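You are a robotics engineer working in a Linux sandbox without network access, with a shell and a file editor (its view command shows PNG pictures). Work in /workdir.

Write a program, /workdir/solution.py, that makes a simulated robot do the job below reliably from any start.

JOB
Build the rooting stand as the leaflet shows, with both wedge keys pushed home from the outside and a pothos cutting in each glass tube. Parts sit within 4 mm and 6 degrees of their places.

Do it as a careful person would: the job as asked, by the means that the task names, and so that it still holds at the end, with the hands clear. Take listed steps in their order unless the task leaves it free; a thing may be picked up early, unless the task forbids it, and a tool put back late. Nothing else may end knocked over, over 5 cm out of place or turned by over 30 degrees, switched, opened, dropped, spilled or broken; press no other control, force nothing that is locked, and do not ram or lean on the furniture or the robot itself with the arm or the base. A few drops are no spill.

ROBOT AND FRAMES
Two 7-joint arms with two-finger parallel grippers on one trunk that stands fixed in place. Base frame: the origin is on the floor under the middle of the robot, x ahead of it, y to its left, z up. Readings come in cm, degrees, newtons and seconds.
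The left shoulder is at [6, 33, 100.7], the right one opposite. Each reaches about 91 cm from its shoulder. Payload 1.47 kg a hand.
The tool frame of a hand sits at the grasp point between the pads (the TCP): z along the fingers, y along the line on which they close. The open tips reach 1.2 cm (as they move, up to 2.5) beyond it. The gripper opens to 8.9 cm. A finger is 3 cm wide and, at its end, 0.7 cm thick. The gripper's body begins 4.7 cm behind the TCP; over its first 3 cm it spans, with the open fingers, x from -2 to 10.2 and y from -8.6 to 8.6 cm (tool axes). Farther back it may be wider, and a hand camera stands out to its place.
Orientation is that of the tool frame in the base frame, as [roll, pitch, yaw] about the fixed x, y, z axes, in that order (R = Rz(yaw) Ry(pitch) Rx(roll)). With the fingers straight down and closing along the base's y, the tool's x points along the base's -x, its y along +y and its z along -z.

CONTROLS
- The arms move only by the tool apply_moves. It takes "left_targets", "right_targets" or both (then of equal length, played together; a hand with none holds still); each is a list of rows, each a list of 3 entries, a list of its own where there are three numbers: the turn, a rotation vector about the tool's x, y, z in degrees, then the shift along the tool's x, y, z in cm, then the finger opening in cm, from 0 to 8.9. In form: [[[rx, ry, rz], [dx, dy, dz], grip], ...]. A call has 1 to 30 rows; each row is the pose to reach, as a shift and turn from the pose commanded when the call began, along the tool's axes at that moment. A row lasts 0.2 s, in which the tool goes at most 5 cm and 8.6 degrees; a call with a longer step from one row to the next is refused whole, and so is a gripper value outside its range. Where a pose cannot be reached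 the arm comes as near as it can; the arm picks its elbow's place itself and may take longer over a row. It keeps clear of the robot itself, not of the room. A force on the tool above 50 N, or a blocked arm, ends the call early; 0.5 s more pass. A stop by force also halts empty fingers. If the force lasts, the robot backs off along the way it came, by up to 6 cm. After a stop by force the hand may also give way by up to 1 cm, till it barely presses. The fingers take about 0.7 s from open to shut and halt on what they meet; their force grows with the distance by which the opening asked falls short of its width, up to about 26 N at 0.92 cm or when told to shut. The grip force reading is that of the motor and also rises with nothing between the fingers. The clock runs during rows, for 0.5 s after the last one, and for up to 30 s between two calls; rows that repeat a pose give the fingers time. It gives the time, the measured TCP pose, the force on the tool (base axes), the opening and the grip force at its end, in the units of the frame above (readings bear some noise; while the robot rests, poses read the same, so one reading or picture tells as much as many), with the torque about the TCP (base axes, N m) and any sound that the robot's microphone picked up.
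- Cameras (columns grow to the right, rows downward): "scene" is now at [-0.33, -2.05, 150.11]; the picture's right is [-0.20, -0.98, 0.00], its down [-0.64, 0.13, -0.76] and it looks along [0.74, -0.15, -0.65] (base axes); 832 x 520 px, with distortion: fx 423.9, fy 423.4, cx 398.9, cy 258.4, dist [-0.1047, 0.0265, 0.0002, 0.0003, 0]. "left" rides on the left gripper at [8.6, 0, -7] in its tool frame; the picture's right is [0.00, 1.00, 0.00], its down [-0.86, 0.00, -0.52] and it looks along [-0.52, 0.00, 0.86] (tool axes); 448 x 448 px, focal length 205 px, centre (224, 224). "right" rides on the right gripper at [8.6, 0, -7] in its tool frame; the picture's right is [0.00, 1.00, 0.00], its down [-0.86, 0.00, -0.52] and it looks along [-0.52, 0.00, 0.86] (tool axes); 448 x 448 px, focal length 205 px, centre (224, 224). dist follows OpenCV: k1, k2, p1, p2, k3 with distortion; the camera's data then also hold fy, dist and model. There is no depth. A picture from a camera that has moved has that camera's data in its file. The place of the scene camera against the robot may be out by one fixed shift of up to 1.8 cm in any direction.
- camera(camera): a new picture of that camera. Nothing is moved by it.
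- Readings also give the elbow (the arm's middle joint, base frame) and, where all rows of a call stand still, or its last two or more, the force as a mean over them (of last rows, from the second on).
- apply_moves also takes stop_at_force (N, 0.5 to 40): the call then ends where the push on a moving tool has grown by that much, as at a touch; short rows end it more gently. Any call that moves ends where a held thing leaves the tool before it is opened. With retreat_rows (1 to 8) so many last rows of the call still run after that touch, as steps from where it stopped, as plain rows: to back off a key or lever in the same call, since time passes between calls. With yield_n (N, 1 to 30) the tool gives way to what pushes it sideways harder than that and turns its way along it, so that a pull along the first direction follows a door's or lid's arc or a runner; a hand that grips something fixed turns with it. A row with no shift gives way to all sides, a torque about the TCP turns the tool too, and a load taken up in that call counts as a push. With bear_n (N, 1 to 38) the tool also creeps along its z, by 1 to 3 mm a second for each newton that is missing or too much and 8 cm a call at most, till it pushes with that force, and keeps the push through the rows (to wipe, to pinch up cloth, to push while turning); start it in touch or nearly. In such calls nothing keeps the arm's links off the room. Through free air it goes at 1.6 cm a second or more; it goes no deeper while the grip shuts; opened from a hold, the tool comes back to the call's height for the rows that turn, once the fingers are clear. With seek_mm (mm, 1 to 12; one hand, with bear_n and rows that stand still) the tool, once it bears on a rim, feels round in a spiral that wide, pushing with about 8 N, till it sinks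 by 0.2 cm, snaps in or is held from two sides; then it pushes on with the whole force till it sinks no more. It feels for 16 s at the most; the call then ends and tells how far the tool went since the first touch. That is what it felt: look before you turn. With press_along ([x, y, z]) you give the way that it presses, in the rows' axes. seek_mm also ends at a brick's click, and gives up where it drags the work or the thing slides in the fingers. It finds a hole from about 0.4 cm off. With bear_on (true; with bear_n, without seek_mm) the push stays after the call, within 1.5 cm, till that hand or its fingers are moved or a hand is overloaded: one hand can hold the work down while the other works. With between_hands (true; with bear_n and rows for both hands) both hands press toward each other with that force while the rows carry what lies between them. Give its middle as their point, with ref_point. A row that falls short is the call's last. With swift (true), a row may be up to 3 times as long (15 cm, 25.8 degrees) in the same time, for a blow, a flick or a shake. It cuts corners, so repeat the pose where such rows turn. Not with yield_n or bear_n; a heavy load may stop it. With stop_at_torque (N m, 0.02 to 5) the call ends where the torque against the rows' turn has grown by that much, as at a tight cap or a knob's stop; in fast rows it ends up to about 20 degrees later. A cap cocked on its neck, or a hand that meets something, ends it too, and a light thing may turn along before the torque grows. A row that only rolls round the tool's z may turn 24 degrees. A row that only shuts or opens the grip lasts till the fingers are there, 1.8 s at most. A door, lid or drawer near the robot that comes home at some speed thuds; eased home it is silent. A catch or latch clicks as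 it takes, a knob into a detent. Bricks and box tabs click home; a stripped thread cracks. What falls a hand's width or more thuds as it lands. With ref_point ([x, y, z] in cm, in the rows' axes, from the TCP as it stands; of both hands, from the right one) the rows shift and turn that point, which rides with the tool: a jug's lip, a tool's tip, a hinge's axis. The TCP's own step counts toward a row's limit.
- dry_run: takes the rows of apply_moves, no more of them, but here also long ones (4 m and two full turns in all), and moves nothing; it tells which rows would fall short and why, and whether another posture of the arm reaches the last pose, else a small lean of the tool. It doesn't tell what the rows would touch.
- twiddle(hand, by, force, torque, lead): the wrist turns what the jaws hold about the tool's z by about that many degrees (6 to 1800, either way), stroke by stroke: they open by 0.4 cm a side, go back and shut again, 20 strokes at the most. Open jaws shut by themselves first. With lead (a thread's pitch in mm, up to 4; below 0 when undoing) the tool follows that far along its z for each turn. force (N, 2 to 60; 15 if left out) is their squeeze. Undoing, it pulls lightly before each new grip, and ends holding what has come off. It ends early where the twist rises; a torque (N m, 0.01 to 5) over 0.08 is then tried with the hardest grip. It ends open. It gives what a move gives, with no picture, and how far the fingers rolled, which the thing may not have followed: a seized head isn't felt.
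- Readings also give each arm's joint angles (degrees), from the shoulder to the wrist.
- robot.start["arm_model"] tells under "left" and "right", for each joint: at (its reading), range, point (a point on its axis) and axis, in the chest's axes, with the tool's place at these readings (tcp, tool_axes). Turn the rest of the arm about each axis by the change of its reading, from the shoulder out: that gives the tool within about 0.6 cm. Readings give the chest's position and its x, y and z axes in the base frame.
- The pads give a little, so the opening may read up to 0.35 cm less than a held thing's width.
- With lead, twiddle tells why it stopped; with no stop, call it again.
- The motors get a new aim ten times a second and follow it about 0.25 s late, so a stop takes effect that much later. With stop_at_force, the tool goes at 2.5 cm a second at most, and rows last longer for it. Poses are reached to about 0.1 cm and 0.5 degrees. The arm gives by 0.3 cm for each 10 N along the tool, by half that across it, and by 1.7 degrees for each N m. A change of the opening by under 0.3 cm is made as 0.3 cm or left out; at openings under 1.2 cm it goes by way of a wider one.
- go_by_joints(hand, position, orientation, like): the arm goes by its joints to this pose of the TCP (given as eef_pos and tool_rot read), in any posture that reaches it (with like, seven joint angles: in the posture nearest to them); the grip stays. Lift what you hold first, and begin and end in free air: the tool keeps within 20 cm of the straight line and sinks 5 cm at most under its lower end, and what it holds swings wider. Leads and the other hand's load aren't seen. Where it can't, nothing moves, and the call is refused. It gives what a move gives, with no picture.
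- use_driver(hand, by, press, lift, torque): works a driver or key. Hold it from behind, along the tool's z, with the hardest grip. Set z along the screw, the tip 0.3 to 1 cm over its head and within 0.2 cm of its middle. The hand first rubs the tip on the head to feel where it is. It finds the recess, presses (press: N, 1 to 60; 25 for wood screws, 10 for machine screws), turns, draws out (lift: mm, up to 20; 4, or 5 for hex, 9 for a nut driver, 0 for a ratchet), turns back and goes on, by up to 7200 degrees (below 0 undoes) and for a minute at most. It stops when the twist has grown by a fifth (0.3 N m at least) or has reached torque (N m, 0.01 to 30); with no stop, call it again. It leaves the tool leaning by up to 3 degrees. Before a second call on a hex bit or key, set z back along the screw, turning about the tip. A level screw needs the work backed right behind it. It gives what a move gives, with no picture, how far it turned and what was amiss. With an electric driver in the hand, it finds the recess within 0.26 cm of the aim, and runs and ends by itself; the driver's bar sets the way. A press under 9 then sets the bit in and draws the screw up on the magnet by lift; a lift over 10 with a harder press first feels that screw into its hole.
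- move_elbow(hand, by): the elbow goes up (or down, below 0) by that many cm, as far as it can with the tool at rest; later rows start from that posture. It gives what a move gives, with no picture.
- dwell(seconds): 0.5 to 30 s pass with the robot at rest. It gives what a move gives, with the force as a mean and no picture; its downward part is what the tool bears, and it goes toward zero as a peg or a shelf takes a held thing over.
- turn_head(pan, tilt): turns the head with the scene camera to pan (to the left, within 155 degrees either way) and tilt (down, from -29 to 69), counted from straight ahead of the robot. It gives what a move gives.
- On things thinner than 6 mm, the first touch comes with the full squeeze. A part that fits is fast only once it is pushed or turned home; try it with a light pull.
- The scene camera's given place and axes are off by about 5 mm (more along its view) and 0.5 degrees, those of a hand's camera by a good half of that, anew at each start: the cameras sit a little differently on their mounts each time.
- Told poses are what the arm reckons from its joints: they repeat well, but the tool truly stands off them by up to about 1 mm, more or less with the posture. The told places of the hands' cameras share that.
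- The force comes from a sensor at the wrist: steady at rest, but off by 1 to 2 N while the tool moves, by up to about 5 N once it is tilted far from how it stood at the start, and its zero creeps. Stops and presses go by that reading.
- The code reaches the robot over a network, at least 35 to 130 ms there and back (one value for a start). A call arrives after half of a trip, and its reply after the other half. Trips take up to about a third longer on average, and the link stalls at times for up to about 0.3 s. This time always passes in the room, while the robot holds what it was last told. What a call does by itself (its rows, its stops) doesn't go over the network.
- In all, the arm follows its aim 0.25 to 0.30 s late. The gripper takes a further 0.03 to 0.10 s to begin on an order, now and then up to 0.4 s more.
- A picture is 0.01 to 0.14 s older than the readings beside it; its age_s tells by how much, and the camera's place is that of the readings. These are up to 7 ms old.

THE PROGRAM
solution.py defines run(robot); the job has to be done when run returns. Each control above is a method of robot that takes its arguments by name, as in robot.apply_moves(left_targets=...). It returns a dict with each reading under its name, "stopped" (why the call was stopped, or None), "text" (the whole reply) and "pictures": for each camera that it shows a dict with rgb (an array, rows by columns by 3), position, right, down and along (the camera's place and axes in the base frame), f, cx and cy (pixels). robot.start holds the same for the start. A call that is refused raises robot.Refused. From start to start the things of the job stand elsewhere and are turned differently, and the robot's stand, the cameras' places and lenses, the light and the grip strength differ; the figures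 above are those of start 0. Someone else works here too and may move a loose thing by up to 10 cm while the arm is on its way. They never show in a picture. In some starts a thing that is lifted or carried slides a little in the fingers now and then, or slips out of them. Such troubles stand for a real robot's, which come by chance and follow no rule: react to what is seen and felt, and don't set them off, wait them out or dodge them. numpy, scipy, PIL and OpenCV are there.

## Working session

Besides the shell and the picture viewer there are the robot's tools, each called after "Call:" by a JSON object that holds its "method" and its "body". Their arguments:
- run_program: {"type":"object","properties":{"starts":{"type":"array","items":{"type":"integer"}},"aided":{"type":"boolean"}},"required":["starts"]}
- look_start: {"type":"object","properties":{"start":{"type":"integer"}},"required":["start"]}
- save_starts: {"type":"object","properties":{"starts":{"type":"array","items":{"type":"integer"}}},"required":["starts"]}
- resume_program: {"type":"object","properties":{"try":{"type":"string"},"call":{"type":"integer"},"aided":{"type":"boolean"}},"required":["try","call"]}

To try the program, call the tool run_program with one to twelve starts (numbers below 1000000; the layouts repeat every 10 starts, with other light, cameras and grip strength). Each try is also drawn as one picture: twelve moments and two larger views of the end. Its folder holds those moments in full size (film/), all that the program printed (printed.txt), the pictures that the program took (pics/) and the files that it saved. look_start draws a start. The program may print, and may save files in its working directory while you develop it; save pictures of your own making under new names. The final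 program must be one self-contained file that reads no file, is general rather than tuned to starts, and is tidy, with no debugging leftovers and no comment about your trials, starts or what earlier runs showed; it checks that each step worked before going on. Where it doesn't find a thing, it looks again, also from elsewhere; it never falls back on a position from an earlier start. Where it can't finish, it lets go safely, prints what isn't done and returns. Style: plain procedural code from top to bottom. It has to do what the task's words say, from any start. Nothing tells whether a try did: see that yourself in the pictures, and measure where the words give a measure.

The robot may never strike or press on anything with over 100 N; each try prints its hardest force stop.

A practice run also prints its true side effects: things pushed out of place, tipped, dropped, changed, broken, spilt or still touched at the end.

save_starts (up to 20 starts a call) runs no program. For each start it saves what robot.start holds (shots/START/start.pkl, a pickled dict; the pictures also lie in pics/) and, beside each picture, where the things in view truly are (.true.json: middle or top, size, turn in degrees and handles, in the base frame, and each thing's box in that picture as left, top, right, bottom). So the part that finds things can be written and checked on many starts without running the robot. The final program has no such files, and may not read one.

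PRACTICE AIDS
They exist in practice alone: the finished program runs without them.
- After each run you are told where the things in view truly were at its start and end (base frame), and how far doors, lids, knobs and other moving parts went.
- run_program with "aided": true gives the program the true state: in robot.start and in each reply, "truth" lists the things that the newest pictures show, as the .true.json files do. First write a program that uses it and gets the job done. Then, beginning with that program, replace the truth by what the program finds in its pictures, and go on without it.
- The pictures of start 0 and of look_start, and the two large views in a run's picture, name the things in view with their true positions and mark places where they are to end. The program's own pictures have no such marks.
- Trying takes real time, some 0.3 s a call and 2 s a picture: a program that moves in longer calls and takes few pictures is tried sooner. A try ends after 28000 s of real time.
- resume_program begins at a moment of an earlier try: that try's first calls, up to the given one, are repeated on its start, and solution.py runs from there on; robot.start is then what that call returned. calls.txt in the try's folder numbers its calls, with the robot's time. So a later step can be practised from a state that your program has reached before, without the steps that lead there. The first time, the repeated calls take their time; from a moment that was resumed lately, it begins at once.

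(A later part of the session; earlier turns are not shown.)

```bash
cd /workdir && cat src/c_vision.py
```

```text
# ---------------------------------------------------------------- pictures

EDGE_NOISE = 0.5                                            # pixels
WOBBLE = np.array([0.03, 0.03, 0.03, 0.06, 0.06, 0.06])     # of a reading of the tool's pose
MOUNT_SLACK = np.array([0.2, 0.2, 0.4, 0.3, 0.3, 0.3])   # of a camera on its hand


def tool_pose(hand):
    R = Rotation.from_euler("xyz", S["last"][hand + "_tool_rot"], degrees=True).as_matrix()
    return frame(S["last"][hand + "_eef_pos"], R)


def opening(hand):
    return S["last"][hand + "_grip_width"]


def picture(hand):
    """A picture from a hand's camera, with the state of both hands and of what they hold."""
    shot = S["robot"].camera(camera=hand)["pictures"][hand]
    return dict(hand=hand, image=shot["rgb"].astype(np.float32), f=shot["f"], wobble=np.zeros(6),
                centre=np.array([shot["cx"], shot["cy"]]) - 0.5,
                tool={h: tool_pose(h) for h in HANDS}, width={h: opening(h) for h in HANDS})


def camera_pose(view):
    return nudged(view["tool"][view["hand"]] @ S["camera"][view["hand"]], S["mount"][view["hand"]] + view["wobble"])


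def to_pixels(view, local):
    return local[..., :2] / np.maximum(local[..., 2:], 0.5) * view["f"] + view["centre"]


def project(view, points):
    return to_pixels(view, apply(inverse(camera_pose(view)), points))


def sample(image, pixels, outside=0.0):
    grid = pixels.astype(np.float32).reshape(len(pixels), -1, 2)
    values = cv2.remap(image, grid, None, cv2.INTER_LINEAR, borderValue=outside)
    return values.reshape(pixels.shape[:-1] + image.shape[2:])


def pose_in(view, thing):
    """The pose of a thing in the base frame at the time of a picture."""
    if thing["hand"] is None:
        return thing["T"]
    tool, camera = view["tool"][thing["hand"]], S["camera"][thing["hand"]]
    if thing["hand"] == view["hand"]:
        tool = nudged(tool @ camera, view["wobble"]) @ inverse(camera)
    return tool @ thing["T"]


def blocked(solid, T, points, eye):
    """Which of the points a prism with pose T hides from the eye."""
    into = inverse(T @ frame(R=solid["axes"]))
    start = apply(into, points)
    way = apply(into, eye) - start + 1e-9
    a, b = (solid["low"] - start) / way, (solid["high"] - start) / way
    near, far = np.maximum(np.minimum(a, b).max(1), 0), np.minimum(np.maximum(a, b).min(1), 1)
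    hit = near < far
    if hit.any() and solid["mask"] is not None:
        t = near[hit, None] + (far - near)[hit, None] * np.linspace(0.01, 0.99, 16)
        cell = np.round((start[hit, None, :2] + t[..., None] * way[hit, None, :2] - solid["low"][:2]) / CELL)
        cell = np.clip(cell.astype(int), 0, np.array(solid["mask"].shape[::-1]) - 1)
        hit[hit] = solid["mask"][cell[..., 1], cell[..., 0]].any(1)
    return hit


def tip_reach(width):
    """How far the finger tips reach beyond the TCP at an opening."""
    return float(np.interp(width, (0, 1.5, 3, 4.5, 6, 7.5, 8.9), (2.5, 2.53, 2.48, 2.35, 2.1, 1.72, 1.2)))


def hand_boxes(width, grow=0.0):
    """Boxes (low, high) round the fingers, their links and the gripper's body, in the tool frame."""
    tip, half = tip_reach(width), width / 2
    sides = [((-1.6, half, tip - 1.2), (1.6, half + 0.75, tip)),
             ((-1.6, half, tip - 4.2), (1.6, half + 1.15, tip - 1.2)),
             ((-1.6, half + 0.3, tip - 6.0), (1.6, half + 2.4, tip - 3.4)),
             ((-1.6, half + 0.3, -8.5), (1.6, half + 4.2, tip - 5.2))]
    boxes = sides + [((a[0], -b[1], a[2]), (b[0], -a[1], b[2])) for a, b in sides]
    boxes += [((-3.2, -5.6, -16), (3.2, 5.6, -7.3)), ((-6.5, -2.5, -17), (-3, 2.5, -9.5)),
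              ((-5.0, -5.0, -32), (5.0, 5.0, -16))]
    return [(np.array(a) - grow, np.array(b) + grow) for a, b in boxes]


def hidden_by_hands(view, points, pixels, grow=0.15):
    height, width = view["image"].shape[:2]
    hidden = (pixels < 4).any(1) | (pixels > (width - 5, height - 5)).any(1)
    hidden |= pixels[:, 1] > 372 + 55 * np.clip((abs(pixels[:, 0] - 224) - 130) / 94, 0, 1) ** 2
    eye = camera_pose(view)[:3, 3]
    for hand in HANDS:
        for low, high in hand_boxes(view["width"][hand], grow):
            hidden |= blocked(dict(low=low, high=high, axes=np.eye(3), mask=None), view["tool"][hand], points, eye)
    return hidden


def visible_edges(view, thing):
    """The edge points of a thing that should show in a picture: place and direction in its own frame, and weight."""
    T, camera = pose_in(view, thing), camera_pose(view)
    eye, edges = apply(inverse(T), camera[:3, 3]), thing["shape"]["edges"]
    if thing["shape"]["barrel"]:
        radius, z0, z1 = thing["shape"]["barrel"]
        spread = np.degrees(np.arccos(min(1, radius / np.hypot(eye[0], eye[1]))))
        for side in (-1, 1):
            R = turn((0, 0, heading(eye) + side * spread))
            edges = np.vstack([edges] + [[[R @ (radius, 0, z), UP, R @ (1, 0.1, 0), R @ (1, -0.1, 0), 0 * UP]]
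                                         for z in np.arange(z0, z1, 0.3)])
    point, way, face_a, face_b, twin = edges.transpose(1, 0, 2)
    sight = unit(eye - point)
    a, b = (face_a * sight).sum(1), (face_b * sight).sum(1)
    outline = (a > 0) != (b > 0)
    pixel, normal = edge_geometry(view, thing, point, way)[1:3]
    apart = abs(((project(view, apply(T, point + twin)) - pixel) * normal).sum(1)) + 9 * ~twin.any(1)
    keep = (outline | ((np.minimum(a, b) > 0) & (apart > 3))) & (abs((way * sight).sum(1)) < 0.95)
    world = apply(T, point + 0.06 * (face_a + face_b))
    local = apply(inverse(camera), world)
    keep &= local[:, 2] > 2
    keep[keep] = ~hidden_by_hands(view, world[keep], to_pixels(view, local[keep]))
    for other in THINGS.values():
        for solid in other["shape"]["prisms"] * bool(keep.any()):
            keep[keep] = ~blocked(solid, pose_in(view, other), world[keep], camera[:3, 3])
    return point[keep], way[keep], np.where(outline[keep], 1.0, 0.5)


def edge_geometry(view, thing, point, way):
    """Edge points in the camera's frame, their pixels, the edges' normals there, and pixels along these per cm."""
    M = inverse(camera_pose(view)) @ pose_in(view, thing)
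    local = apply(M, point)
    pixel = to_pixels(view, local)
    along = unit(to_pixels(view, apply(M, point + 0.01 * way)) - pixel)
    normal = np.c_[-along[:, 1], along[:, 0]]
    slope = np.stack([((to_pixels(view, local + 0.01 * e) - pixel) * normal).sum(1) * 100 for e in np.eye(3)], 1)
    return local, pixel, normal, slope


def nearest_edges(view, pixel, normal, reach):
    """For each pixel, how far along its normal the picture's edge lies, and how strong that edge is."""
    s = np.arange(-reach - 2.5, reach + 2.51, 0.5)
    along = np.c_[normal[:, 1], -normal[:, 0]]
    line = pixel[:, None] + s[:, None] * normal[:, None]
    profile = sum(sample(view["image"], line + k * along[:, None]) for k in (-1, 0, 1)) / 3
    rise = (profile[:, 4:] - profile[:, :-4] + 1.5 * (profile[:, 3:-1] - profile[:, 1:-3])) / 3.5
    strength = np.sqrt((rise ** 2).sum(2) / 3 + 2 * rise.var(2))
    left, middle, right = strength[:, :-2], strength[:, 1:-1], strength[:, 2:]
    s = s[3:-3]
    merit = np.where((middle >= left) & (middle > right), np.sqrt(middle) * np.exp(-(s / reach) ** 2), 0)
    best, rows = merit.argmax(1), np.arange(len(pixel))
    left, middle, right = left[rows, best], middle[rows, best], right[rows, best]
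    offset = s[best] + 0.25 * np.clip((left - right) / (left - 2 * middle + right - 1e-6), -1, 1)
    contrast = 100 * middle / (profile[rows, best + 3].mean(1) + 40)
    return offset, np.where(merit[rows, best] > 0, contrast, 0)


def lever(slope, arm):
    """Change of pixel distances with a shift (cm) and a turn (degrees), for points at the given arms."""
    return np.c_[slope, np.radians(np.cross(arm, slope))]


def fit(views, slacks, reaches=(3, 2, 1.5, 1.5), mounts=False):
    """Moves the named things, each within its slack, till their edges lie on the edges in the pictures.

    What sits on a thing moves with it. With mounts, the cameras' places on the hands are found as well.
    Each thing gets a "match": the share of its edge points that lie on an edge in the pictures.
    """
    names = list(slacks)
    members = [(i, t) for i, name in enumerate(names) for t in family(name)]
    start = [THINGS[name]["T"].copy() for name in names]
    slack = np.concatenate(list(slacks.values()) + [WOBBLE * (len(views) > 1)] * len(views) + [MOUNT_SLACK * mounts] * 2)
    slack += 1e-5
    x = np.concatenate([np.zeros(6 * (len(names) + len(views)))] + [S["mount"][h] * mounts for h in HANDS])
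    for view in views:
        view["wobble"] = np.zeros(6)
    for round_, reach in enumerate(reaches):
        if round_ in (0, 2):
            seen = [(j, i, k, *visible_edges(view, t)) for j, view in enumerate(views) for k, (i, t) in enumerate(members)]
        rows = [np.zeros((0, len(x) + 3))]
        for j, i, k, point, way, trust in (entry for entry in seen if len(entry[3]) > 2):
            view, thing = views[j], members[k][1]
            local, pixel, normal, slope = edge_geometry(view, thing, point, way)
            offset, contrast = nearest_edges(view, pixel, normal, reach)
            into = inverse(pose_in(view, THINGS[names[i]])) @ camera_pose(view)
            J = np.zeros((len(point), len(x) // 6, 6))
            J[:, i] = lever(slope @ into[:3, :3].T, apply(into, local) - THINGS[names[i]].get("pivot", 0))
            J[:, len(names) + j] = -lever(slope, local) * (thing["hand"] != view["hand"])
            J[:, HANDS.index(view["hand"]) - 2] = -lever(slope, local)
            weight = trust * np.clip((contrast - 1.5) / 4, 0, 1)
            rows.append(np.c_[J.reshape(len(point), -1), offset, weight, np.full(len(point), k)])
        rows = np.vstack(rows)
        J, (offset, weight, owner) = rows[:, :-3], rows[:, -3:].T
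        step = np.zeros(len(x))
        for scale in reach * np.array([0.8, 0.5, 0.3, 0.25]):
            w = weight / (1 + ((offset - J @ step) / scale) ** 2) ** 2 / EDGE_NOISE ** 2
            step = np.linalg.solve(J.T @ (J * w[:, None]) + np.diag(slack ** -2.0), J.T @ (w * offset) - x / slack ** 2)
        x += step
        blocks = x.reshape(-1, 6).copy()
        for i, name in enumerate(names):
            put(name, nudged(start[i], blocks[i], THINGS[name].get("pivot", (0, 0, 0))))
        for j, view in enumerate(views):
            view["wobble"] = blocks[len(names) + j]
        if mounts:
            S["mount"] = dict(zip(HANDS, blocks[-2:]))
    good = (abs(offset - J @ step) < 0.7) & (weight > 0.1)
    for k, (_, thing) in enumerate(members):
        thing["count"] = int((owner == k).sum())
        thing["match"] = float(good[owner == k].sum() / max(thing["count"], 1))


def match(name):
    """How well a thing, with all that sits on it, lay on the edges in the last fit."""
    things = family(name)
    return sum(t["match"] * t["count"] for t in things) / (sum(t["count"] for t in things) + 5)


# ---------------------------------------------------------------- searching the table

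GRID = np.stack(np.meshgrid(np.arange(44, 90, 0.25), np.arange(-46, 48, 0.25), indexing="ij"), -1)
KERNEL = np.stack(np.meshgrid(*[np.arange(-70, 71) / 4] * 2, indexing="ij"), -1)
FOUND = 0.45                                            # the least match of a thing that counts as found
LYING = np.array([1.0, 1.0, 0.03, 0.05, 0.05, 6.0])     # the slack of a thing that rests on the table


def on_plane(view, image, z):
    """A picture as it falls on a level plane over the table, and where the plane shows in it."""
    points = np.c_[GRID.reshape(-1, 2), np.full(GRID.size // 2, z)]
    pixels = project(view, points)
    few = np.s_[::4, ::4]
    shown = ~hidden_by_hands(view, points.reshape(*GRID.shape[:2], 3)[few].reshape(-1, 3),
                             pixels.reshape(GRID.shape)[few].reshape(-1, 2), 0.4)
    shown = shown.reshape(GRID[few].shape[:2]).repeat(4, 0).repeat(4, 1)
    return sample(image, pixels.reshape(GRID.shape)), shown


def tint(view):
    """For each pixel, from 0 to 1, how surely its colour is not the table's."""
    if "tint" not in view:
        light = np.log(cv2.GaussianBlur(view["image"], (0, 0), 0.8) + 6)
        table, shown = on_plane(view, light, S["table"])
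        table = table[shown & (table[..., 2] > np.median(table[shown][:, 2]))]
        hue = np.linalg.norm(np.diff(light - np.median(table - table[:, :1], 0), axis=2), axis=2)
        dark = np.median(table[:, 1]) - light[..., 1]
        view["tint"] = np.clip(np.maximum((hue - 0.035) / 0.05, (dark - 0.85) / 0.2), 0, 1).astype(np.float32)
    return view["tint"]


def cover(views, height):
    """For each picture, a map of where something is at a height over the table; masked where it is hidden."""
    maps, shown = zip(*[on_plane(view, tint(view), S["table"] + height) for view in views])
    return np.ma.array(maps, mask=~np.array(shown))


def footprint(name, points, margin):
    """Which points of the table a thing stands over, with a margin."""
    local, form = apply(inverse(pose(name)), np.dstack([points, 0 * points[..., 0] + S["table"]])), THINGS[name]["shape"]
    return ((local > form["low"] - margin) & (local < form["high"] + margin))[..., :2].all(-1)


def candidates(views, form, taken, count):
    """The poses on the table at which a patch of the shape's size stands out best."""
    covered = cover(views, form["level"]).mean(0).filled(0.5).astype(np.float32)
    yaws = np.arange(0, 180, 180 / min(90, round(form["high"][0] * 8)))
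    scores = []
    for yaw in yaws:
        beyond = (abs(KERNEL @ turn((0, 0, yaw))[:2, :2]) - form["high"][:2]).max(-1)
        inside, band = (beyond < 0) & (beyond > -0.9), (beyond > 0.3) & (beyond < 1.3)
        scores.append(cv2.filter2D(covered, -1, (inside / inside.sum() - band / band.sum()).astype(np.float32)))
    best, yaw = np.max(scores, 0), yaws[np.argmax(scores, 0)]
    for name in taken:
        best[footprint(name, GRID, 0.3)] = -1
    poses = []
    for _ in range(count):
        cell = np.unravel_index(best.argmax(), best.shape)
        if best[cell] > 0.25:
            poses.append(flat(*GRID[cell], S["table"], yaw[cell]))
        best[np.linalg.norm(GRID - GRID[cell], axis=-1) < 2.0] = -1
    return poses


def search(views, name, taken):
    """Looks for a thing all over the table, away from the things that are taken. Tells whether it was found."""
    thing, trials = THINGS[name], []
    before = thing["T"]
    for T in candidates(views, thing["shape"], taken, 4):
        for half_turn in (0, 180)[:1 + name.startswith("key")]:
            put(name, T @ flat(0, 0, 0, half_turn))
            fit(views, {name: LYING}, (5, 3, 2, 1.5))
            trials.append((match(name), thing["T"]))
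    score, T = max(trials, key=lambda trial: trial[0], default=(0, before))
    put(name, T if score > FOUND else before)
    S['trials'] = sorted([round(t[0], 2) for t in trials])[::-1]  # DEBUG
    return score > FOUND
```

```bash
cd /workdir && cat src/d_motion.py src/e_find.py
```

```text
# ---------------------------------------------------------------- arms

SHOULDER = {"left": np.array([6.0, 33.0, 100.7]), "right": np.array([6.0, -33.0, 100.7])}
ARM = 64.0      # from the shoulder to the wrist, with a little in reserve
CAMERA_BOXES = [((6.5, -2.5, -11.5), (11.5, 2.5, -5.5)), ((3.0, -1.5, -17.0), (11.5, 1.5, -9.0))]


def arm_chain(hand, angles):
    """The tool's pose, and a point on each joint's axis, for seven joint angles."""
    model, chest = S["robot"].start["arm_model"][hand], np.array(S["robot"].start["chest position"])
    T, points = frame(chest), []
    for point, axis, angle, at in zip(model["point"], model["axis"], angles, model["at"]):
        points.append(apply(T, point))
        R = turn(unit(axis) * (angle - at))
        T = T @ frame(point - R @ point, R)
    return T @ frame(model["tcp"], np.array(model["tool_axes"]).T), np.array(points)


def stretch(hand, T):
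    """How far the wrist has to be from the shoulder at least, for a pose of the tool."""
    shoulder = apply(inverse(T), SHOULDER[hand])
    return float(np.hypot(np.hypot(shoulder[0], shoulder[1]) - 7.6, shoulder[2] + 24.7))


def posture(hand, T):
    """Joint angles for a pose, with the elbow up and the joints well inside their ranges."""
    limits = np.array(S["robot"].start["arm_model"][hand]["range"])

    def misfit(q):
        reached, points = arm_chain(hand, q)
        error = inverse(T) @ reached
        return np.r_[error[:3, 3], 20 * cv2.Rodrigues(error[:3, :3])[0].ravel(),
                     0.002 * q[2], 0.001 * q[4], 0.0005 * q[6], 0.004 * (132 - points[3, 2])]

    trials = [least_squares(misfit, [10, 20, 0, 100, j5, 30, j7], bounds=(limits[:, 0] + 8, limits[:, 1] - 8),
                            max_nfev=40) for j5, j7 in ((0, 0), (50, -80), (-50, 80))]
    return [float(q) for q in min(trials, key=lambda trial: trial.cost).x]


def force(hand):
    return np.array(S["last"][hand + "_ft_force"])


def torque(hand):
    return np.array(S["last"][hand + "_ft_torque"])


def note(hand, reply, aim):
    """Keeps the readings, and the pose that the arm was last told, which its next rows count from."""
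    S["last"] = reply
    error = inverse(tool_pose(hand)) @ aim
    slack = 0.3 + 0.03 * np.linalg.norm(force(hand))
    reached = np.linalg.norm(error[:3, 3]) < slack and np.linalg.norm(turn_of(error[:3, :3])) < 5 * slack
    S["aim"][hand] = aim if reached and not reply["stopped"] else tool_pose(hand)
    return reply["stopped"] or ("fell short" if np.linalg.norm(error[:3, 3]) > 0.9 else None)


def azimuth_of(T):
    return wrap(heading(T[:3, 1]) + 90)


def between(a, b, step):
    """Poses on the straight way from one pose to another, close enough for rows. The hand swings by way of the front."""
    swing = azimuth_of(b) - azimuth_of(a)
    swing = wrap(swing) if abs(swing) > 300 else swing
    shift, spin = b[:3, 3] - a[:3, 3], turn_of(a[:3, :3].T @ turn(-swing * UP) @ b[:3, :3])
    count = int(max(1, np.ceil(np.linalg.norm(shift) / step), np.ceil((np.linalg.norm(spin) + abs(swing)) / 7)))
    return [frame(a[:3, 3] + shift * t, turn(swing * t * UP) @ a[:3, :3] @ turn(spin * t))
            for t in np.arange(1, count + 1) / count]


def move(hand, *goals, step=2.5, **options):
    """Takes the tool through the poses on straight lines. Gives the reason if it was stopped."""
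    path = [T for a, b in zip((S["aim"][hand],) + goals, goals) for T in between(a, b, step)]
    for first in range(0, len(path), 30):
        part = path[first:first + 30]
        steps = [inverse(S["aim"][hand]) @ T for T in part]
        rows = [[turn_of(T[:3, :3]).tolist(), T[:3, 3].tolist(), S["grip"][hand]] for T in steps]
        stopped = note(hand, S["robot"].apply_moves(**{hand + "_targets": rows}, **options), part[-1])
        if stopped:
            return stopped
    return None


def travel(hand, goal):
    """Goes to a pose in free air by the joints, which also brings the arm into a good posture."""
    try:
        reply = S["robot"].go_by_joints(hand=hand, position=goal[:3, 3].tolist(), like=posture(hand, goal),
                                        orientation=Rotation.from_matrix(goal[:3, :3]).as_euler("xyz", True).tolist())
    except S["robot"].Refused:
        return move(hand, goal)
    return note(hand, reply, goal)


def grip(hand, width):
    S["grip"][hand] = float(np.clip(width, 0, FULL_OPEN))
    rows = [[[0, 0, 0], [0, 0, 0], S["grip"][hand]]]
    note(hand, S["robot"].apply_moves(**{hand + "_targets": rows}), S["aim"][hand])
    return opening(hand)


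def viewpoint(hand, target, distance, azimuth, tilt=31.0):
    """The tool pose at which the hand's camera looks at a point from a distance."""
    R, camera = tool_axes(azimuth, tilt), S["camera"][hand]
    return frame(np.asarray(target, float) - R @ (camera[:3, 3] + distance * camera[:3, 2]), R)


# ---------------------------------------------------------------- keeping clear

def cloud(*left_out):
    """Points on all the things that stand on the table."""
    return np.vstack([[(0, 0, -100.0)]] + [apply(t["T"], t["shape"]["points"]) for t in THINGS.values()
                                           if t["hand"] is None and t["name"] not in left_out])


def box_gap(points, low, high):
    return float(np.linalg.norm(np.maximum(np.maximum(low - points, points - high), 0), axis=1).min())


def hand_gap(T, width, points):
    """How near the hand comes to the points. The finger tips, which are placed exactly, count as a little smaller."""
    local = apply(inverse(T), points)
    local = np.vstack([local[np.linalg.norm(local - (0, 0, -10), axis=1) < 25], (99, 0, 0)])
    gaps = [box_gap(local, np.array(low), np.array(high)) for low, high in hand_boxes(width) + CAMERA_BOXES]
    corners = [apply(T, (x, y, z))[2] - S["table"] for x, z in ((-6.5, -9.5), (11.5, -5.5), (-5, -32)) for y in (-3, 3)]
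    return min(gaps + corners)


def load_gap(T, name, points):
    """How near a held thing comes to the points, for a pose of the tool."""
    form = THINGS[name]["shape"]
    return box_gap(apply(inverse(T @ THINGS[name]["T"]), points), form["low"], form["high"])


def ceiling():
    return cloud()[:, 2].max()


def go(hand, goal):
    """Takes the empty hand up, over everything, and down to a pose."""
    now, level = S["aim"][hand], max(ceiling(), S["table"] + 16) + 6
    points, width = cloud(), opening(hand)
    if np.linalg.norm(now[:3, 3] - goal[:3, 3]) < 12 and angle_between(now[:3, 0], goal[:3, 0]) < 35:
        if min(hand_gap(T, width, points) for T in between(now, goal, 1.5)) > 1.0:
            return move(hand, goal)
    if now[2, 3] < level - 1:
        move(hand, raised(hand, now, level))
    over = raised(hand, goal, level)
    return travel(hand, over) or (over is not goal and move(hand, goal)) or None


def raised(hand, T, level):
    """A pose brought up to a level, and drawn in towards the shoulder as far as the arm's reach needs."""
    if T[2, 3] > level - 1:
        return T
    T = shifted(T, UP * (level - T[2, 3]))
    inwards = unit((SHOULDER[hand] - T[:3, 3]) * (1, 1, 0))
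    return shifted(T, inwards * 1.1 * max(0, stretch(hand, T) - ARM + 0.5))


def begin(robot):
    S.clear()
    THINGS.clear()
    S.update(robot=robot, last=robot.start, table=74.0, mount={h: np.zeros(6) for h in HANDS}, camera={})
    S["aim"] = {h: tool_pose(h) for h in HANDS}
    S["grip"] = {h: min(opening(h), FULL_OPEN) for h in HANDS}
    for hand in HANDS:
        shot = robot.start["pictures"][hand]
        u, _, v = np.linalg.svd(np.c_[shot["right"], shot["down"], shot["along"]])
        S["camera"][hand] = inverse(tool_pose(hand)) @ frame(shot["position"], u @ v)


# ---------------------------------------------------------------- finding the things

LOOKOUTS = {"left": [((58, 28), 32, 0), ((63, 6), 33, -15), ((68, 26), 31, 35)],
            "right": [((57, -30), 34, 0), ((66, -20), 34, 15), ((62, -2), 33, 65)]}
SEEN_BY = {"base": "left", "wide rail": "left", "long rail": "left", "block": "left",
           "tube holder": "right", "cutting holder": "right", "key 1": "left", "key 2": "left"}
RESTING = np.array([0.3, 0.3, 0.06, 0.03, 0.03, 1.5])       # slack of a thing on the table whose place is known
SEATED = np.array([0.05, 0.05, 0.04, 0.4, 0.4, 1.0])        # and of a part that sits in another


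def other(hand):
    return HANDS[hand == "left"]


def held_by(hand):
    return next((name for name, thing in THINGS.items() if thing["hand"] == hand), None)


def park(hand):
    """Takes a hand, with what it may hold, to its own side."""
    place = np.array([47, 36 * np.sign(SHOULDER[hand][1]), S["table"] + 29])
    if held_by(hand):
        carry(held_by(hand), frame(place, S["aim"][hand][:3, :3]) @ THINGS[held_by(hand)]["T"])
    else:
        go(hand, frame(place, tool_axes(0, 31)))


def make_room(hand):
    """Gets the other hand out of the way."""
    x, y = S["aim"][other(hand)][:2, 3]
    if x > 58 or y * np.sign(SHOULDER[hand][1]) > -27:
        park(other(hand))


def overview(hand, aside=0.0):
    """Pictures of the hand's half of the table from above."""
    make_room(hand)
    grip(hand, FULL_OPEN)
    views = []
    for (x, y), distance, azimuth in LOOKOUTS[hand]:
        go(hand, viewpoint(hand, (x - aside, y + aside, S["table"] + 1), distance, azimuth + 4 * aside))
        views.append(picture(hand))
    return views


def roots():
    return [name for name, thing in THINGS.items() if thing["on"] is None and thing["hand"] is None]


def enter(name):
    """Enters a thing that is still to be found, with what it holds."""
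    nowhere = flat(0, 0, -100, 0)
    add(name, nowhere)
    contents = {"block": ("upright", (-2.8, 2.8), 0.3), "tube holder": ("tube", RACK_HOLES, 0.6),
                "cutting holder": ("cutting", RACK_HOLES, 7.4)}
    if name in contents:
        kind, places, z = contents[name]
        for k, x in enumerate(places):
            add(f"{kind} {k + 1}", nowhere @ flat(x, 0, z, 0), name)


def survey():
    """Finds all the things, the height of the table and the cameras' places on the hands."""
    for hand in HANDS:
        move(hand, raised(hand, S["aim"][hand], S["table"] + 29))
    park("left")
    views = {hand: overview(hand) for hand in HANDS[::-1]}
    for name, hand in SEEN_BY.items():
        taken = roots()
        enter(name)
        if not search(views[hand], name, taken):
            find_again(name)
    close = []
    for azimuth, tilt in ((-70, 31), (10, 55)):
        go("left", viewpoint("left", apply(pose("base"), (0, 0, 1)) - (3, 0, 0), 24, azimuth, tilt))
        close.append(picture("left"))
    afloat = RESTING + (0, 0, 0.5, 0, 0, 0)
    fit(views["left"] + views["right"] + close, {name: afloat for name in roots()}, mounts=True)
    S["table"] = float(np.mean([pose(name)[2, 3] for name in ("base", "wide rail", "long rail")]))
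    for name in roots():
        put(name, flat(*pose(name)[:2, 3], S["table"], heading(pose(name)[:3, 0])))
    fit(views["left"] + views["right"] + close, {name: RESTING for name in roots()}, mounts=True)
    S["bare"] = cover(views["left"] + views["right"] + close, 0).min(0).filled(1) < 0.5
    S["bare"] |= np.any([footprint(name, GRID, 1.0) for name in roots()], 0)
    S["bare"] = cv2.medianBlur(np.uint8(S["bare"]), 7) > 0


def find_again(name):
    """Searches the table for a thing that is not where it was, from one set of places after another."""
    first = SEEN_BY.get(name, "left")
    for hand, aside in ((first, 0), (other(first), 0), (first, 4), (other(first), 4)):
        if not held_by(hand) and search(overview(hand, aside), name, [n for n in roots() if n != name]):
            return
    raise Trouble(f"the {name} was not found")


def root(name):
    return root(THINGS[name]["on"]) if THINGS[name]["on"] else name


def still_there(name, views):
    """Tells whether a thing shows where it was, and makes its pose more exact."""
    bottom = root(name)
    before = pose(bottom)
    fit(views, {bottom: RESTING}, (4, 3, 2, 1.5))
    dbg('   there?', name, '%.2f %.2f' % (match(bottom), match(name)), THINGS[name]['count'], (pose(bottom)[:3, 3] - before[:3, 3]).round(2), '%.2f' % wrap(heading(pose(bottom)[:3, 0]) - heading(before[:3, 0])))  # DEBUG
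    if match(bottom) < 0.55:
        put(bottom, before)
        return False
    return True
```

```bash
cd /workdir && cat src/f_handle.py src/z_debug.py dev/t1.py dev/build.sh dev/dev0.py dev/see.py
```

```text
# ---------------------------------------------------------------- taking and carrying

def fingers_at(point, azimuth, tilt, width, edge=-1.5):
    """The tool pose that has a point of the fingers' end at a place: their lower corner, or another by its x."""
    R = tool_axes(azimuth, tilt)
    return frame(np.asarray(point, float) - R @ (edge, 0, tip_reach(width)), R)


def option(hand, T, width, gape, cost, squeeze=0.0, back=7.0):
    """A way to take a thing: its width between the fingers, their opening before, and what they are told to shut to."""
    return dict(hand=hand, T=T, width=width, gape=gape, cost=cost, squeeze=squeeze, back=back)


def drawn_back(T, by):
    return T @ frame((0, 0, -by))


def best_option(name, options, goals=()):
    """The way to take a thing that keeps the hand clear and within reach, there and at the thing's later poses."""
    points, best, chosen = cloud(name), -np.inf, None
    for way in sorted(options, key=lambda way: way["cost"]):
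        if 1.2 - way["cost"] <= best:
            break
        later = [goal @ inverse(pose(name)) @ way["T"] for goal in goals]
        poses = [way["T"], drawn_back(way["T"], 3), drawn_back(way["T"], way["back"])] + later
        over = max(stretch(way["hand"], T) for T in poses + [shifted(way["T"], 2 * UP)]) - ARM
        if over < 0.6 and all(abs(azimuth_of(T)) < 135 for T in poses):
            gap = min(hand_gap(T, way["gape"], points) for T in poses)
            worth = min(gap, 1.2) - way["cost"] - max(0, over + 1) / 2
            if gap > 0.05 and worth > best:
                best, chosen = worth, way
    if chosen: dbg('   option', name, chosen['hand'], 'az %.0f tilt %.0f worth %.2f cost %.2f' % (azimuth_of(chosen['T']), np.degrees(np.arcsin(chosen['T'][2, 0])), best, chosen['cost']))  # DEBUG
    return chosen


def approach(name, options, goals=lambda: ()):
    """Brings the open fingers round a thing, looking on the way whether it is still there."""
    for _ in range(5):
        way = best_option(name, options(name), goals())
        if way is None:
            raise Trouble(f"the {name} cannot be reached")
        hand, hold = way["hand"], inverse(pose(name)) @ way["T"]
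        make_room(hand)
        go(hand, drawn_back(way["T"], way["back"]))
        if not still_there(name, [picture(hand)]):
            find_again(root(name))
            continue
        grip(hand, way["gape"])
        T = pose(name) @ hold
        if not (move(hand, drawn_back(T, 3)) or move(hand, T, stop_at_force=5)) and still_there(name, [picture(hand)]):
            if np.linalg.norm((pose(name) @ hold - tool_pose(hand))[:3, 3]) < 0.4:
                return way, hold
        move(hand, drawn_back(T, way["back"]))
    raise Trouble(f"the fingers could not be brought to the {name}")


def take(name, options, goals=lambda: (), rise=2.5):
    """Grips a thing and lifts it. If it slides in the fingers meanwhile, it is put back."""
    way, hold = approach(name, options, goals)
    hand, thing = way["hand"], THINGS[name]
    error = inverse(pose(name) @ hold) @ tool_pose(hand)
    if abs(grip(hand, way["squeeze"]) - way["width"] + 0.05) > 0.3:
        grip(hand, way["gape"])
        move(hand, drawn_back(S["aim"][hand], way["back"]))
        raise Trouble(f"the {name} is not between the fingers")
    error = frame(error[:3, 3] * (1, 0, 1), turn(turn_of(error[:3, :3]) * (0, 1, 0)))
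    thing.update(origin=(thing["on"], pose(name)), hand=hand, on=None, T=inverse(hold @ error), way=way,
                 pivot=apply(hold, (-0.5, 0, tip_reach(way["width"]) - 1)))
    measure_held(name, [picture(hand)])  # DEBUG
    bring(name, shifted(pose(name), rise * UP), step=1.0)
    measure_held(name, [picture(hand)])
    return hand


def tool_for(name, goal):
    return goal @ inverse(THINGS[name]["T"])


def bring(name, *goals, **options):
    """Moves a held thing through poses of its own. Gives the reason if it was stopped."""
    thing = THINGS[name]
    stopped = move(thing["hand"], *[tool_for(name, goal) for goal in goals], **options)
    if opening(thing["hand"]) < thing["way"]["width"] - 0.45 or "left the tool" in (stopped or ""):
        raise Trouble(f"the {name} slipped out of the fingers")
    return stopped


def carry(name, goal):
    """Takes the held thing to a pose, at the least height that clears everything."""
    hand, points = THINGS[name]["hand"], cloud()
    start = S["aim"][hand] @ THINGS[name]["T"]
    for level in np.arange(max(start[2, 3], goal[2, 3]), S["table"] + 30, 1.0):
        a, b = (shifted(T, (level - T[2, 3]) * UP) for T in (start, goal))
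        path = between(tool_for(name, a), tool_for(name, b), 1.5)[1:-1]
        if all(hand_gap(T, opening(hand), points) > 0.9 and load_gap(T, name, points) > 1.3 for T in path):
            break
    if bring(name, a, b, goal, step=2.0):
        raise Trouble(f"the {name} could not be carried to its place")


def measure_held(name, views):
    """Finds how a held thing lies between the fingers: it may have slid down along the pads or turned on them."""
    thing, trials = THINGS[name], []
    before, across = thing["T"], abs(thing["T"][1, :3]) > 0.7
    down = -tool_pose(thing["hand"])[2, :3]
    for slide in np.arange(0, 3.1, 0.5):
        thing["T"] = shifted(before, slide * down)
        fit(views, {name: np.r_[np.where(across, 0.06, 0.2), np.where(across, 1.5, 0.25)]}, (4, 3, 2, 1.5))
        trials.append((match(name) - 0.08 * (slide > 0), thing["T"]))
    score, thing["T"] = max(trials, key=lambda trial: trial[0])
    d = inverse(before) @ thing["T"]; dbg('   held', name, _f([t[0] for t in trials]), thing['count'], _f(apply(d, thing['pivot']) - thing['pivot']), _f(turn_of(d[:3, :3])))  # DEBUG
    return score


def let_go(name, on=None):
    """Opens the fingers and draws them back the way they came."""
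    thing = THINGS[name]
    hand, way = thing["hand"], thing["way"]
    thing.update(T=pose(name), hand=None, on=on, pivot=(0, 0, 0))
    grip(hand, way["gape"])
    move(hand, drawn_back(S["aim"][hand], way["back"]), step=1.5)
    return hand


def set_down(name, goal):
    """Carries the held thing to a place on the table and leaves it there."""
    hand = THINGS[name]["hand"]
    carry(name, shifted(goal, 2.0 * UP))
    measure_held(name, [picture(hand)])
    bring(name, shifted(goal, 0.6 * UP))
    bring(name, shifted(goal, -0.1 * UP), step=0.15, stop_at_force=2.5)
    let_go(name)
    put(name, flat(*pose(name)[:2, 3], S["table"], heading(pose(name)[:3, 0])))
    if not still_there(name, [picture(hand)]):
        find_again(name)


# ---------------------------------------------------------------- ways to take the parts

def along(T, towards):
    """The heading of a thing's length, taken the way that is nearer to a heading."""
    return towards + wrap(heading(T[:3, 0]) - towards, 180)


def rail_by_middle(name):
    T, width = pose(name), 2 * THINGS[name]["shape"]["high"][1]
    options = []
    for hand, towards in (("left", -90), ("right", 90)):
        azimuth = along(T, towards)
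        for tilt, off in product((10, 15, 20, 25, 30), (0, 1, 2)):
            point = T[:3, 3] + 0.2 * UP - turn(azimuth * UP)[:, 0] * (off + np.interp(tilt, (10, 30), (1.3, 0.4)))
            options.append(option(hand, fingers_at(point, azimuth, tilt, width), width, width + 0.7,
                                  0.15 * off + 0.01 * tilt + 0.2 * (hand == "right")))
    return options


def rail_by_end(name):
    """One finger goes into the slot and the other onto the end face, for a rail that lies far out."""
    T, end = pose(name), THINGS[name]["shape"]["high"][0]
    width, options = end - SLOT - 0.65, []
    azimuth = along(T, -90) + 90
    for (hand, side), (tilt, depth) in product(zip(HANDS, (1, -1)), ((45, 1.05), (37, 1.0), (30, 0.95), (22, 0.8))):
        middle = depth / np.tan(np.radians(2 * tilt))
        point = apply(flat(*T[:3, 3], azimuth), (-middle, side * (end - width / 2), RAIL - depth))
        options.append(option(hand, fingers_at(point, azimuth, tilt, width), width, width + 0.6,
                              1.1 - depth + 0.3 * (hand == "right")))
    return options


def upright_by_top(name):
    T = pose(name)
    point, azimuth = apply(T, (0, 0, UPRIGHT_TOP - 4.5)), along(T, -90) + 90
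    return [option("left", fingers_at(point, azimuth, tilt, 1.2, 0.0), 1.2, 3.0, 0.01 * tilt, back=8.5)
            for tilt in range(10, 60, 5)]


def key_by_head(name, hands=HANDS, leans=(0, 10, 20, 30)):
    """The fingers lean from the head's side and leave the tongue free; the camera may be over either end."""
    T, options = pose(name), []
    for hand, lean, side in product(hands, leans, (1, -1)):
        point = apply(T, (0.7 - 0.03 * lean * (lean < 0) * 0, 0, 0.3 + 3 * np.sin(np.radians(max(lean, 0)))))
        grasp = fingers_at(point, heading(-side * T[:3, 0]), side * lean, 1.2, 1.5 * side)
        options.append(option(hand, grasp, 1.2, 2.6, 0.01 * abs(lean) + 0.15 * (side < 0)))
    return options


def round_by_side(name, z, width, squeeze, tilts):
    """The fingers' lower corner is beside the axis, at a height on the thing."""
    point, line = apply(pose(name), (0, 0, z)), heading(pose(name)[:3, 0])
    return [option("right", fingers_at(point - 0.25 * turn(azimuth * UP)[:, 0], azimuth, tilt, width), width, width + 1.0,
                   0.005 * abs(azimuth) + 0.01 * abs(tilt - tilts[0]), squeeze)
            for azimuth, tilt in product(range(-30, 31, 10), tilts)]


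# ---------------------------------------------------------------- making room

def free_place(name, near, pull, yaws=range(-102, -77, 3)):
    """The roomiest pose for a thing on the table in front of the base, drawn towards a point; or None."""
    taken = np.any([footprint(n, GRID, 0.1) for n in roots() if n != name], 0)
    to_things, to_edge = (cv2.distanceTransform(np.uint8(m), cv2.DIST_L2, 5) / 4 for m in (~taken, S["bare"]))
    half, (best, place) = THINGS[name]["shape"]["high"][:2], (-np.inf, None)
    for yaw in yaws:
        local = KERNEL @ turn((0, 0, yaw))[:2, :2]
        body, fingers = (abs(local) < half).all(-1), (abs(local + (0.5, 0)) < half + (0.5, 1.35)).all(-1)
        room = np.minimum(cv2.erode(to_things, np.uint8(fingers)), cv2.erode(to_edge, np.uint8(body), borderValue=0))
        merit = np.minimum(room, 2.0) - pull * np.linalg.norm(GRID - near, axis=-1)
        merit[(room < 0.35) | (GRID[..., 0] > min(pose("base")[0, 3], 68))] = -np.inf
        cell = np.unravel_index(merit.argmax(), merit.shape)
        if merit[cell] > best:
            best, place = merit[cell], flat(*GRID[cell], S["table"], yaw)
    return place


def turned_like(name, place):
    """A rail's place, turned end for end if that is nearer to how it lies."""
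    return flat(*place[:3, 3], along(place, heading(pose(name)[:3, 0])))


def moves_for_long_rail():
    """The fewest moves of things on the table that end with the long rail in front of the base."""
    y = pose("base")[1, 3]
    back, front, last = ("wide rail", (100, y), 2.0), ("wide rail", (0, y), 2.0), ("long rail", (54, y + 2), 0.03)
    keys = [(f"key {k}", (54, 42), 0.3) for k in (1, 2)]
    before = {name: pose(name) for name in roots()}
    for plan in ([last], [back, last], [front, last], keys + [last], keys + [back, last], keys + [front, last]):
        moves = []
        for name, near, pull in plan:
            place = free_place(name, near, pull)
            if place is not None:
                moves.append((name, turned_like(name, place)))
                put(*moves[-1])
        for name, T in before.items():
            put(name, T)
        if len(moves) == len(plan):
            return moves
    raise Trouble("there is no room to bring the long rail within reach")



# ---- DEBUG ONLY
import pickle, traceback
LOG = []
_DBG = open('dbg.txt', 'w')
def dbg(*a): print(*a, file=_DBG, flush=True)
_picture, _move, _travel, _grip = picture, move, travel, grip
def _now(): return '%6.1f' % S['last']['time']
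class _Spy:
    def __init__(self, robot): self._r = robot; self.n = 0; self.reply = None
    def __getattr__(self, k):
        a = getattr(self._r, k)
        if k in ('start', 'Refused') or not callable(a): return a
        def call(*p, **kw):
            self.n += 1; self.reply = a(*p, **kw); return self.reply
        return call
def _tag(): return '#%d %s' % (S['robot'].n, _now())
def picture(camera):
    v = _picture(camera); reply = S['robot'].reply
    LOG.append(dict(name='%03d' % len(LOG), cam=camera, pic=reply['pictures'][camera], truth=reply.get('truth'), read={k: x for k, x in S['last'].items() if k not in ('pictures', 'truth')},
                    things={n: {k: x for k, x in t.items() if k != 'shape'} for n, t in THINGS.items()}, mount={c: m.copy() for c, m in S['mount'].items()}, camera=S['camera'], table=S['table'], call=S['robot'].n,
                    state=__import__("copy").deepcopy({k: x for k, x in S.items() if k not in ("robot", "last")})))
    v['name'] = LOG[-1]['name']
    dbg(_tag(), 'pic', camera, LOG[-1]['name'])
    return v
def _sound():
    return [l for l in S['last']['text'].split('\n') if not l.startswith(('time', 'left_', 'right_', 'chest', 'head', 'truth', 'left joints', 'right joints')) and l.strip()] or ''
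def _f(a, n=2): return '[' + ' '.join(('%.*f' % (n, x)) for x in a) + ']'
def _report(kind, hand, goal, r):
    e = tool_pose(hand); L = S['last']
    dbg(_tag(), kind, hand[0], _f(goal[:3, 3]), 'e', _f(e[:3, 3] - goal[:3, 3]), _f(turn_of(e[:3, :3] @ goal[:3, :3].T), 1), 'F', _f(L[hand + '_ft_force'], 1), _f(L[hand + '_ft_torque']), 'w', L[hand + '_grip_width'], _f(L[hand + '_joint angles'], 0) if kind == 'travel' or r else '', 'elb', int(L[hand + '_elbow'][2]), r or '', _sound() if not r else '')
    return r
def move(hand, *goals, **k): return _report('move', hand, goals[-1], _move(hand, *goals, **k))
def travel(hand, goal): return _report('travel', hand, goal, _travel(hand, goal))
def grip(hand, width):
    r = _grip(hand, width); dbg(_tag(), 'grip', hand[0], round(width, 2), '->', r, S['last'][hand + '_finger_force'], _f(S['last'][hand + '_ft_force'], 1), _sound()); return r
_run = run
def run(robot):
    np.set_printoptions(suppress=True, linewidth=200)
    try: _run(_Spy(robot))
    except BaseException: dbg(traceback.format_exc()); print(traceback.format_exc()[-600:])
    finally: pickle.dump(LOG, open('log.pkl', 'wb'))
def resume(robot, run, k):
    l = pickle.load(open(f'/workdir/runs/{run}/log.pkl', 'rb'))[k]
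    S.clear(); THINGS.clear(); S.update(l['state']); S.update(robot=robot, last=robot.start, mount=l['mount'])
    if 'arm_model' not in robot.start: robot.start.update({k: v for k, v in pickle.load(open('/workdir/shots/0/start.pkl', 'rb')).items() if k not in robot.start})
    for k2, v in l['read'].items(): robot.start.setdefault(k2, v)
    S['aim'] = {h: tool_pose(h) for h in HANDS}; S['grip'] = dict(S['grip'])
    for n, t in l['things'].items(): add(n, t['T']).update(t)

def miss(name, goal, tip):
    """Where a point of the held thing is against where it should be, and the turn between, in the base frame."""
    now = pose(name)
    return apply(now, tip) - apply(goal, tip), turn_of(now[:3, :3] @ goal[:3, :3].T)

def insert(name, goal, entries):
    hand = THINGS[name]["hand"]
    bias, spin = np.zeros(3), np.zeros(3)
    def to(h, off=np.zeros(3), **k):
        G = frame(goal[:3, 3] + h * UP + bias + off, turn(spin) @ goal[:3, :3])
        r = move(hand, tool_for(name, G), **k)
        e, t = miss(name, shifted(goal, h * UP + off), (0, 0, 0))
        dbg('      at %.2f' % h, _f(e), _f(t))
        return r, e, t
    for h in entries:
        for k, off in enumerate([(0, 0), (0, .08), (0, -.08), (.08, 0), (-.08, 0), (.08, .08), (-.08, -.08), (.08, -.08), (-.08, .08)]):
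            off = np.r_[off, 0.]
            for _ in range(3):
                to(h + 0.7, off)
                r, e, t = to(h + 0.25, off, step=0.2)
                if np.hypot(*e[:2]) < 0.03 and abs(t[2]) < 0.15: break
                bias[:2] -= 0.8 * e[:2]; spin -= 0.8 * t
            r, e, t = to(h - 0.4, off, step=0.1, stop_at_force=2.5)
            picture(hand)
            if e[2] < 0.15: break
    to(0.3, step=0.3, stop_at_force=5)
    to(-0.4, step=0.1, stop_at_force=8)

def seat(name, x, z, yaw=0):
    T = pose("base") @ flat(x, 0, z, yaw)
    return T if T[:3, 0] @ pose(name)[:3, 0] > 0 else T @ flat(0, 0, 0, 180)

def run(robot):
    begin(robot)
    survey()
    dbg(S['mount'], S['table'])
    for name, place in moves_for_long_rail():
        take(name, rail_by_end if name == "long rail" else rail_by_middle, lambda: [place])
        set_down(name, place)
    ups = sorted(("upright 1", "upright 2"), key=lambda n: pose(n)[1, 3])
    for name, x in zip(ups, SLOT * np.sign(pose("base")[1, 0]) * np.array([-1, 1])):
        hand = take(name, upright_by_top, lambda: [shifted(seat(name, x, 0.9), h * UP) for h in (0, 3)])
        carry(name, shifted(seat(name, x, 0.9), 2.8 * UP), 2.5)
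        v = [picture(hand)]
        still_there("base", v); measure_held(name, v)
        insert(name, seat(name, x, 0.9), [TENON])
        let_go(name, "base")
        v = [picture(hand)]; still_there(name, v)
    go("left", viewpoint("left", apply(pose("base"), (0, 0, 8)), 24, -20, 45)); v = [picture("left")]
    go("left", viewpoint("left", apply(pose("base"), (0, 0, 8)), 26, -80, 31)); v += [picture("left")]
    still_there("base", v); fit(v, {n: SEATED * 2 for n in ups})
    for n in ups: d = inverse(pose("base")) @ pose(n); dbg(n, _f(d[:3, 3]), _f(apply(d, (0, 0, 14.8))), _f(turn_of(d[:3, :3])), match(n))
    for name, z, entries in (("wide rail", 5.9, [9.87, 5.6]), ("long rail", 11.5, [4.27])):
        hand = take(name, rail_by_middle, lambda: [shifted(seat(name, 0, z), h * UP) for h in (0, 16.8 - z)])
        carry(name, shifted(seat(name, 0, 16.8), (-5, 0, 0)), 2.5)
        v = [picture(hand)]
        still_there("base", v); measure_held(name, v)
        move(hand, tool_for(name, seat(name, 0, 16.8)))
        insert(name, seat(name, 0, z), entries)
        let_go(name, "base")
        v = [picture(hand)]; still_there(name, v)
    go("left", viewpoint("left", apply(pose("base"), (0, 0, 8)), 24, -20, 45)); picture("left")
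#!/bin/sh
# usage: dev/build.sh [job file]   (debug build)
cd /workdir && cat src/a_base.py src/b_shapes.py src/c_vision.py src/d_motion.py src/e_find.py src/f_handle.py ${@:-src/g_job.py} src/z_debug.py > solution.py && python3 -m py_compile solution.py
import pickle, sys, time
def dbg(*a): pass
for f in ('a_base','b_shapes','c_vision','d_motion','e_find','f_handle'):
    exec(open(f'/workdir/src/{f}.py').read())
HAND_CAMERA = frame((8.65, 0, -7.0), turn((0, -31.1, 0)) @ turn((0, 0, 90)))
def reset():
    THINGS.clear(); S.update(mount={c:np.zeros(6) for c in HANDS},camera={c:HAND_CAMERA for c in HANDS},table=74.0)
reset()
np.set_printoptions(suppress=True,linewidth=170,precision=2)
def load(run): return pickle.load(open(f'/workdir/runs/{run}/log.pkl','rb'))
def view_of(l):
    S['last']=l['read']; shot=l['pic']
    return dict(hand=l['cam'], image=shot["rgb"].astype(np.float32), f=shot["f"], wobble=np.zeros(6), centre=np.array([shot["cx"], shot["cy"]]) - 0.5,
                tool={h: tool_pose(h) for h in HANDS}, width={h: opening(h) for h in HANDS}, name=l['name'], truth=l.get('truth'))
def views_of(run,names=None,cam=None):
    return [view_of(l) for l in load(run) if l['cam']!='scene' and (names is None or l['name'] in names) and (cam is None or l['cam']==cam)]
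def restore(l):
    """State as it was when picture l was taken."""
    THINGS.clear()
    for n,t in l['things'].items(): add(n,t['T']).update({k:x for k,x in t.items() if k!='shape'})
    S['mount']={c:m.copy() for c,m in l['mount'].items()}; S['camera']=l.get('camera',S['camera']); S['table']=l.get('table',74.)
    return view_of(l)
def draw(view,names=None,scale=2):
    im=cv2.resize(view['image'].astype(np.uint8)[:,:,::-1],None,fx=scale,fy=scale,interpolation=cv2.INTER_CUBIC)
    for n in names or THINGS:
        t=THINGS[n]; p,w,tr=visible_edges(view,t)
        if len(p)==0: continue
        l,px,nn,sl=edge_geometry(view,t,p,w)
        o,c=nearest_edges(view,px,nn,1.5)
        for q,oo,cc in zip(px,o,c):
            cv2.circle(im,tuple(np.round(((q+.5)*scale-.5)*16).astype(int)),12,(0,255,0) if abs(oo)<.7 and cc>2 else (0,0,255),-1,cv2.LINE_AA,4)
    cv2.putText(im,view.get('name',''),(4,16),0,.5,(0,255,255),1)
    return im
def tile(ims,cols,out='/workdir/view/m.png'):
    ims=list(ims)
    while len(ims)%cols: ims.append(ims[0]*0)
    cv2.imwrite(out,np.vstack([np.hstack(ims[k:k+cols]) for k in range(0,len(ims),cols)]))
def show(n):
    t=THINGS[n]; T=t['T']; return '%s p %s yaw %.2f lean %s match %.2f n %d'%(n,T[:3,3].round(2),heading(T[:3,0]),np.degrees(T[:2,2]).round(2),t['match'],t['count'])
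def truth_of(run):
    out={}
    for l in load(run):
        for t in l['truth'] or []: out[(t['name'],tuple(t['centre']))]=t
    return list(out.values())
TRUE={'base':'stand base','wide rail':'wide rail','long rail':'long rail','block':'slotted block','tube holder':'tube holder','cutting holder':'cutting holder','key':'wedge key','upright':'stepped upright','tube':'glass tube','cutting':'pothos cutting'}
def error(n,truth):
    T=THINGS[n]['T']; kind=n.rstrip(' 1234')
    c=[t for t in truth if t['name']==TRUE[kind]]
    t=min(c,key=lambda t:np.linalg.norm(np.array(t['centre'][:2])-T[:2,3]))
    yaw=t['yaw']+(90 if 'holder' in n else 0)
    return np.r_[T[:2,3]-t['centre'][:2],T[2,3]-t['foot_top_z'][0],wrap(heading(T[:3,0])-yaw,360 if kind=='key' else 180)]
def make(name):
    far=flat(0,0,-100,0); add(name,far)
    if name=='block':
        for k in (1,2): add(f'upright {k}',far@flat((k-1.5)*5.6,0,.3,0),name)
    if name=='tube holder':
        for k,x in enumerate(RACK_HOLES): add(f'tube {k+1}',far@flat(x,0,.6,0),name)
    if name=='cutting holder':
        for k,x in enumerate(RACK_HOLES): add(f'cutting {k+1}',far@flat(x,0,7.4,0),name)
def goodness(V,names):
    s=n=0
    for v in V:
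        for nm in names:
            t=THINGS[nm]; p,w,tr=visible_edges(v,t)
            if len(p)<3: continue
            l,px,nn,sl=edge_geometry(v,t,p,w); o,c=nearest_edges(v,px,nn,1.5)
            s+=(np.exp(-(o/.6)**2)*np.clip((c-1.5)/4,0,1)).sum(); n+=len(p)
    return s/n
# usage: see.py run scale cols pic[:x0,y0,x1,y1][r] ...   (r = raw, no overlay); state is that of the next picture where there is one
exec(open('/workdir/dev/dev0.py').read())
L=load(sys.argv[1]); sc=float(sys.argv[2]); ims=[]
for a in sys.argv[4:]:
    raw=a.endswith('r'); a=a.rstrip('r'); k,*c=a.split(':'); v=restore(L[int(k)])
    if raw: THINGS.clear()
    im=draw(v,scale=sc)
    x0,y0,x1,y1=[int(int(q)*sc) for q in (c[0].split(',') if c else (0,0,448,390))]
    im=im[y0:y1,x0:x1].copy(); cv2.putText(im,k,(4,16),0,.5,(0,255,255),1); ims.append(im)
H=max(i.shape[0] for i in ims);W=max(i.shape[1] for i in ims)
tile([np.pad(i,((0,H-i.shape[0]),(0,W-i.shape[1]),(0,0))) for i in ims],int(sys.argv[3]))
```

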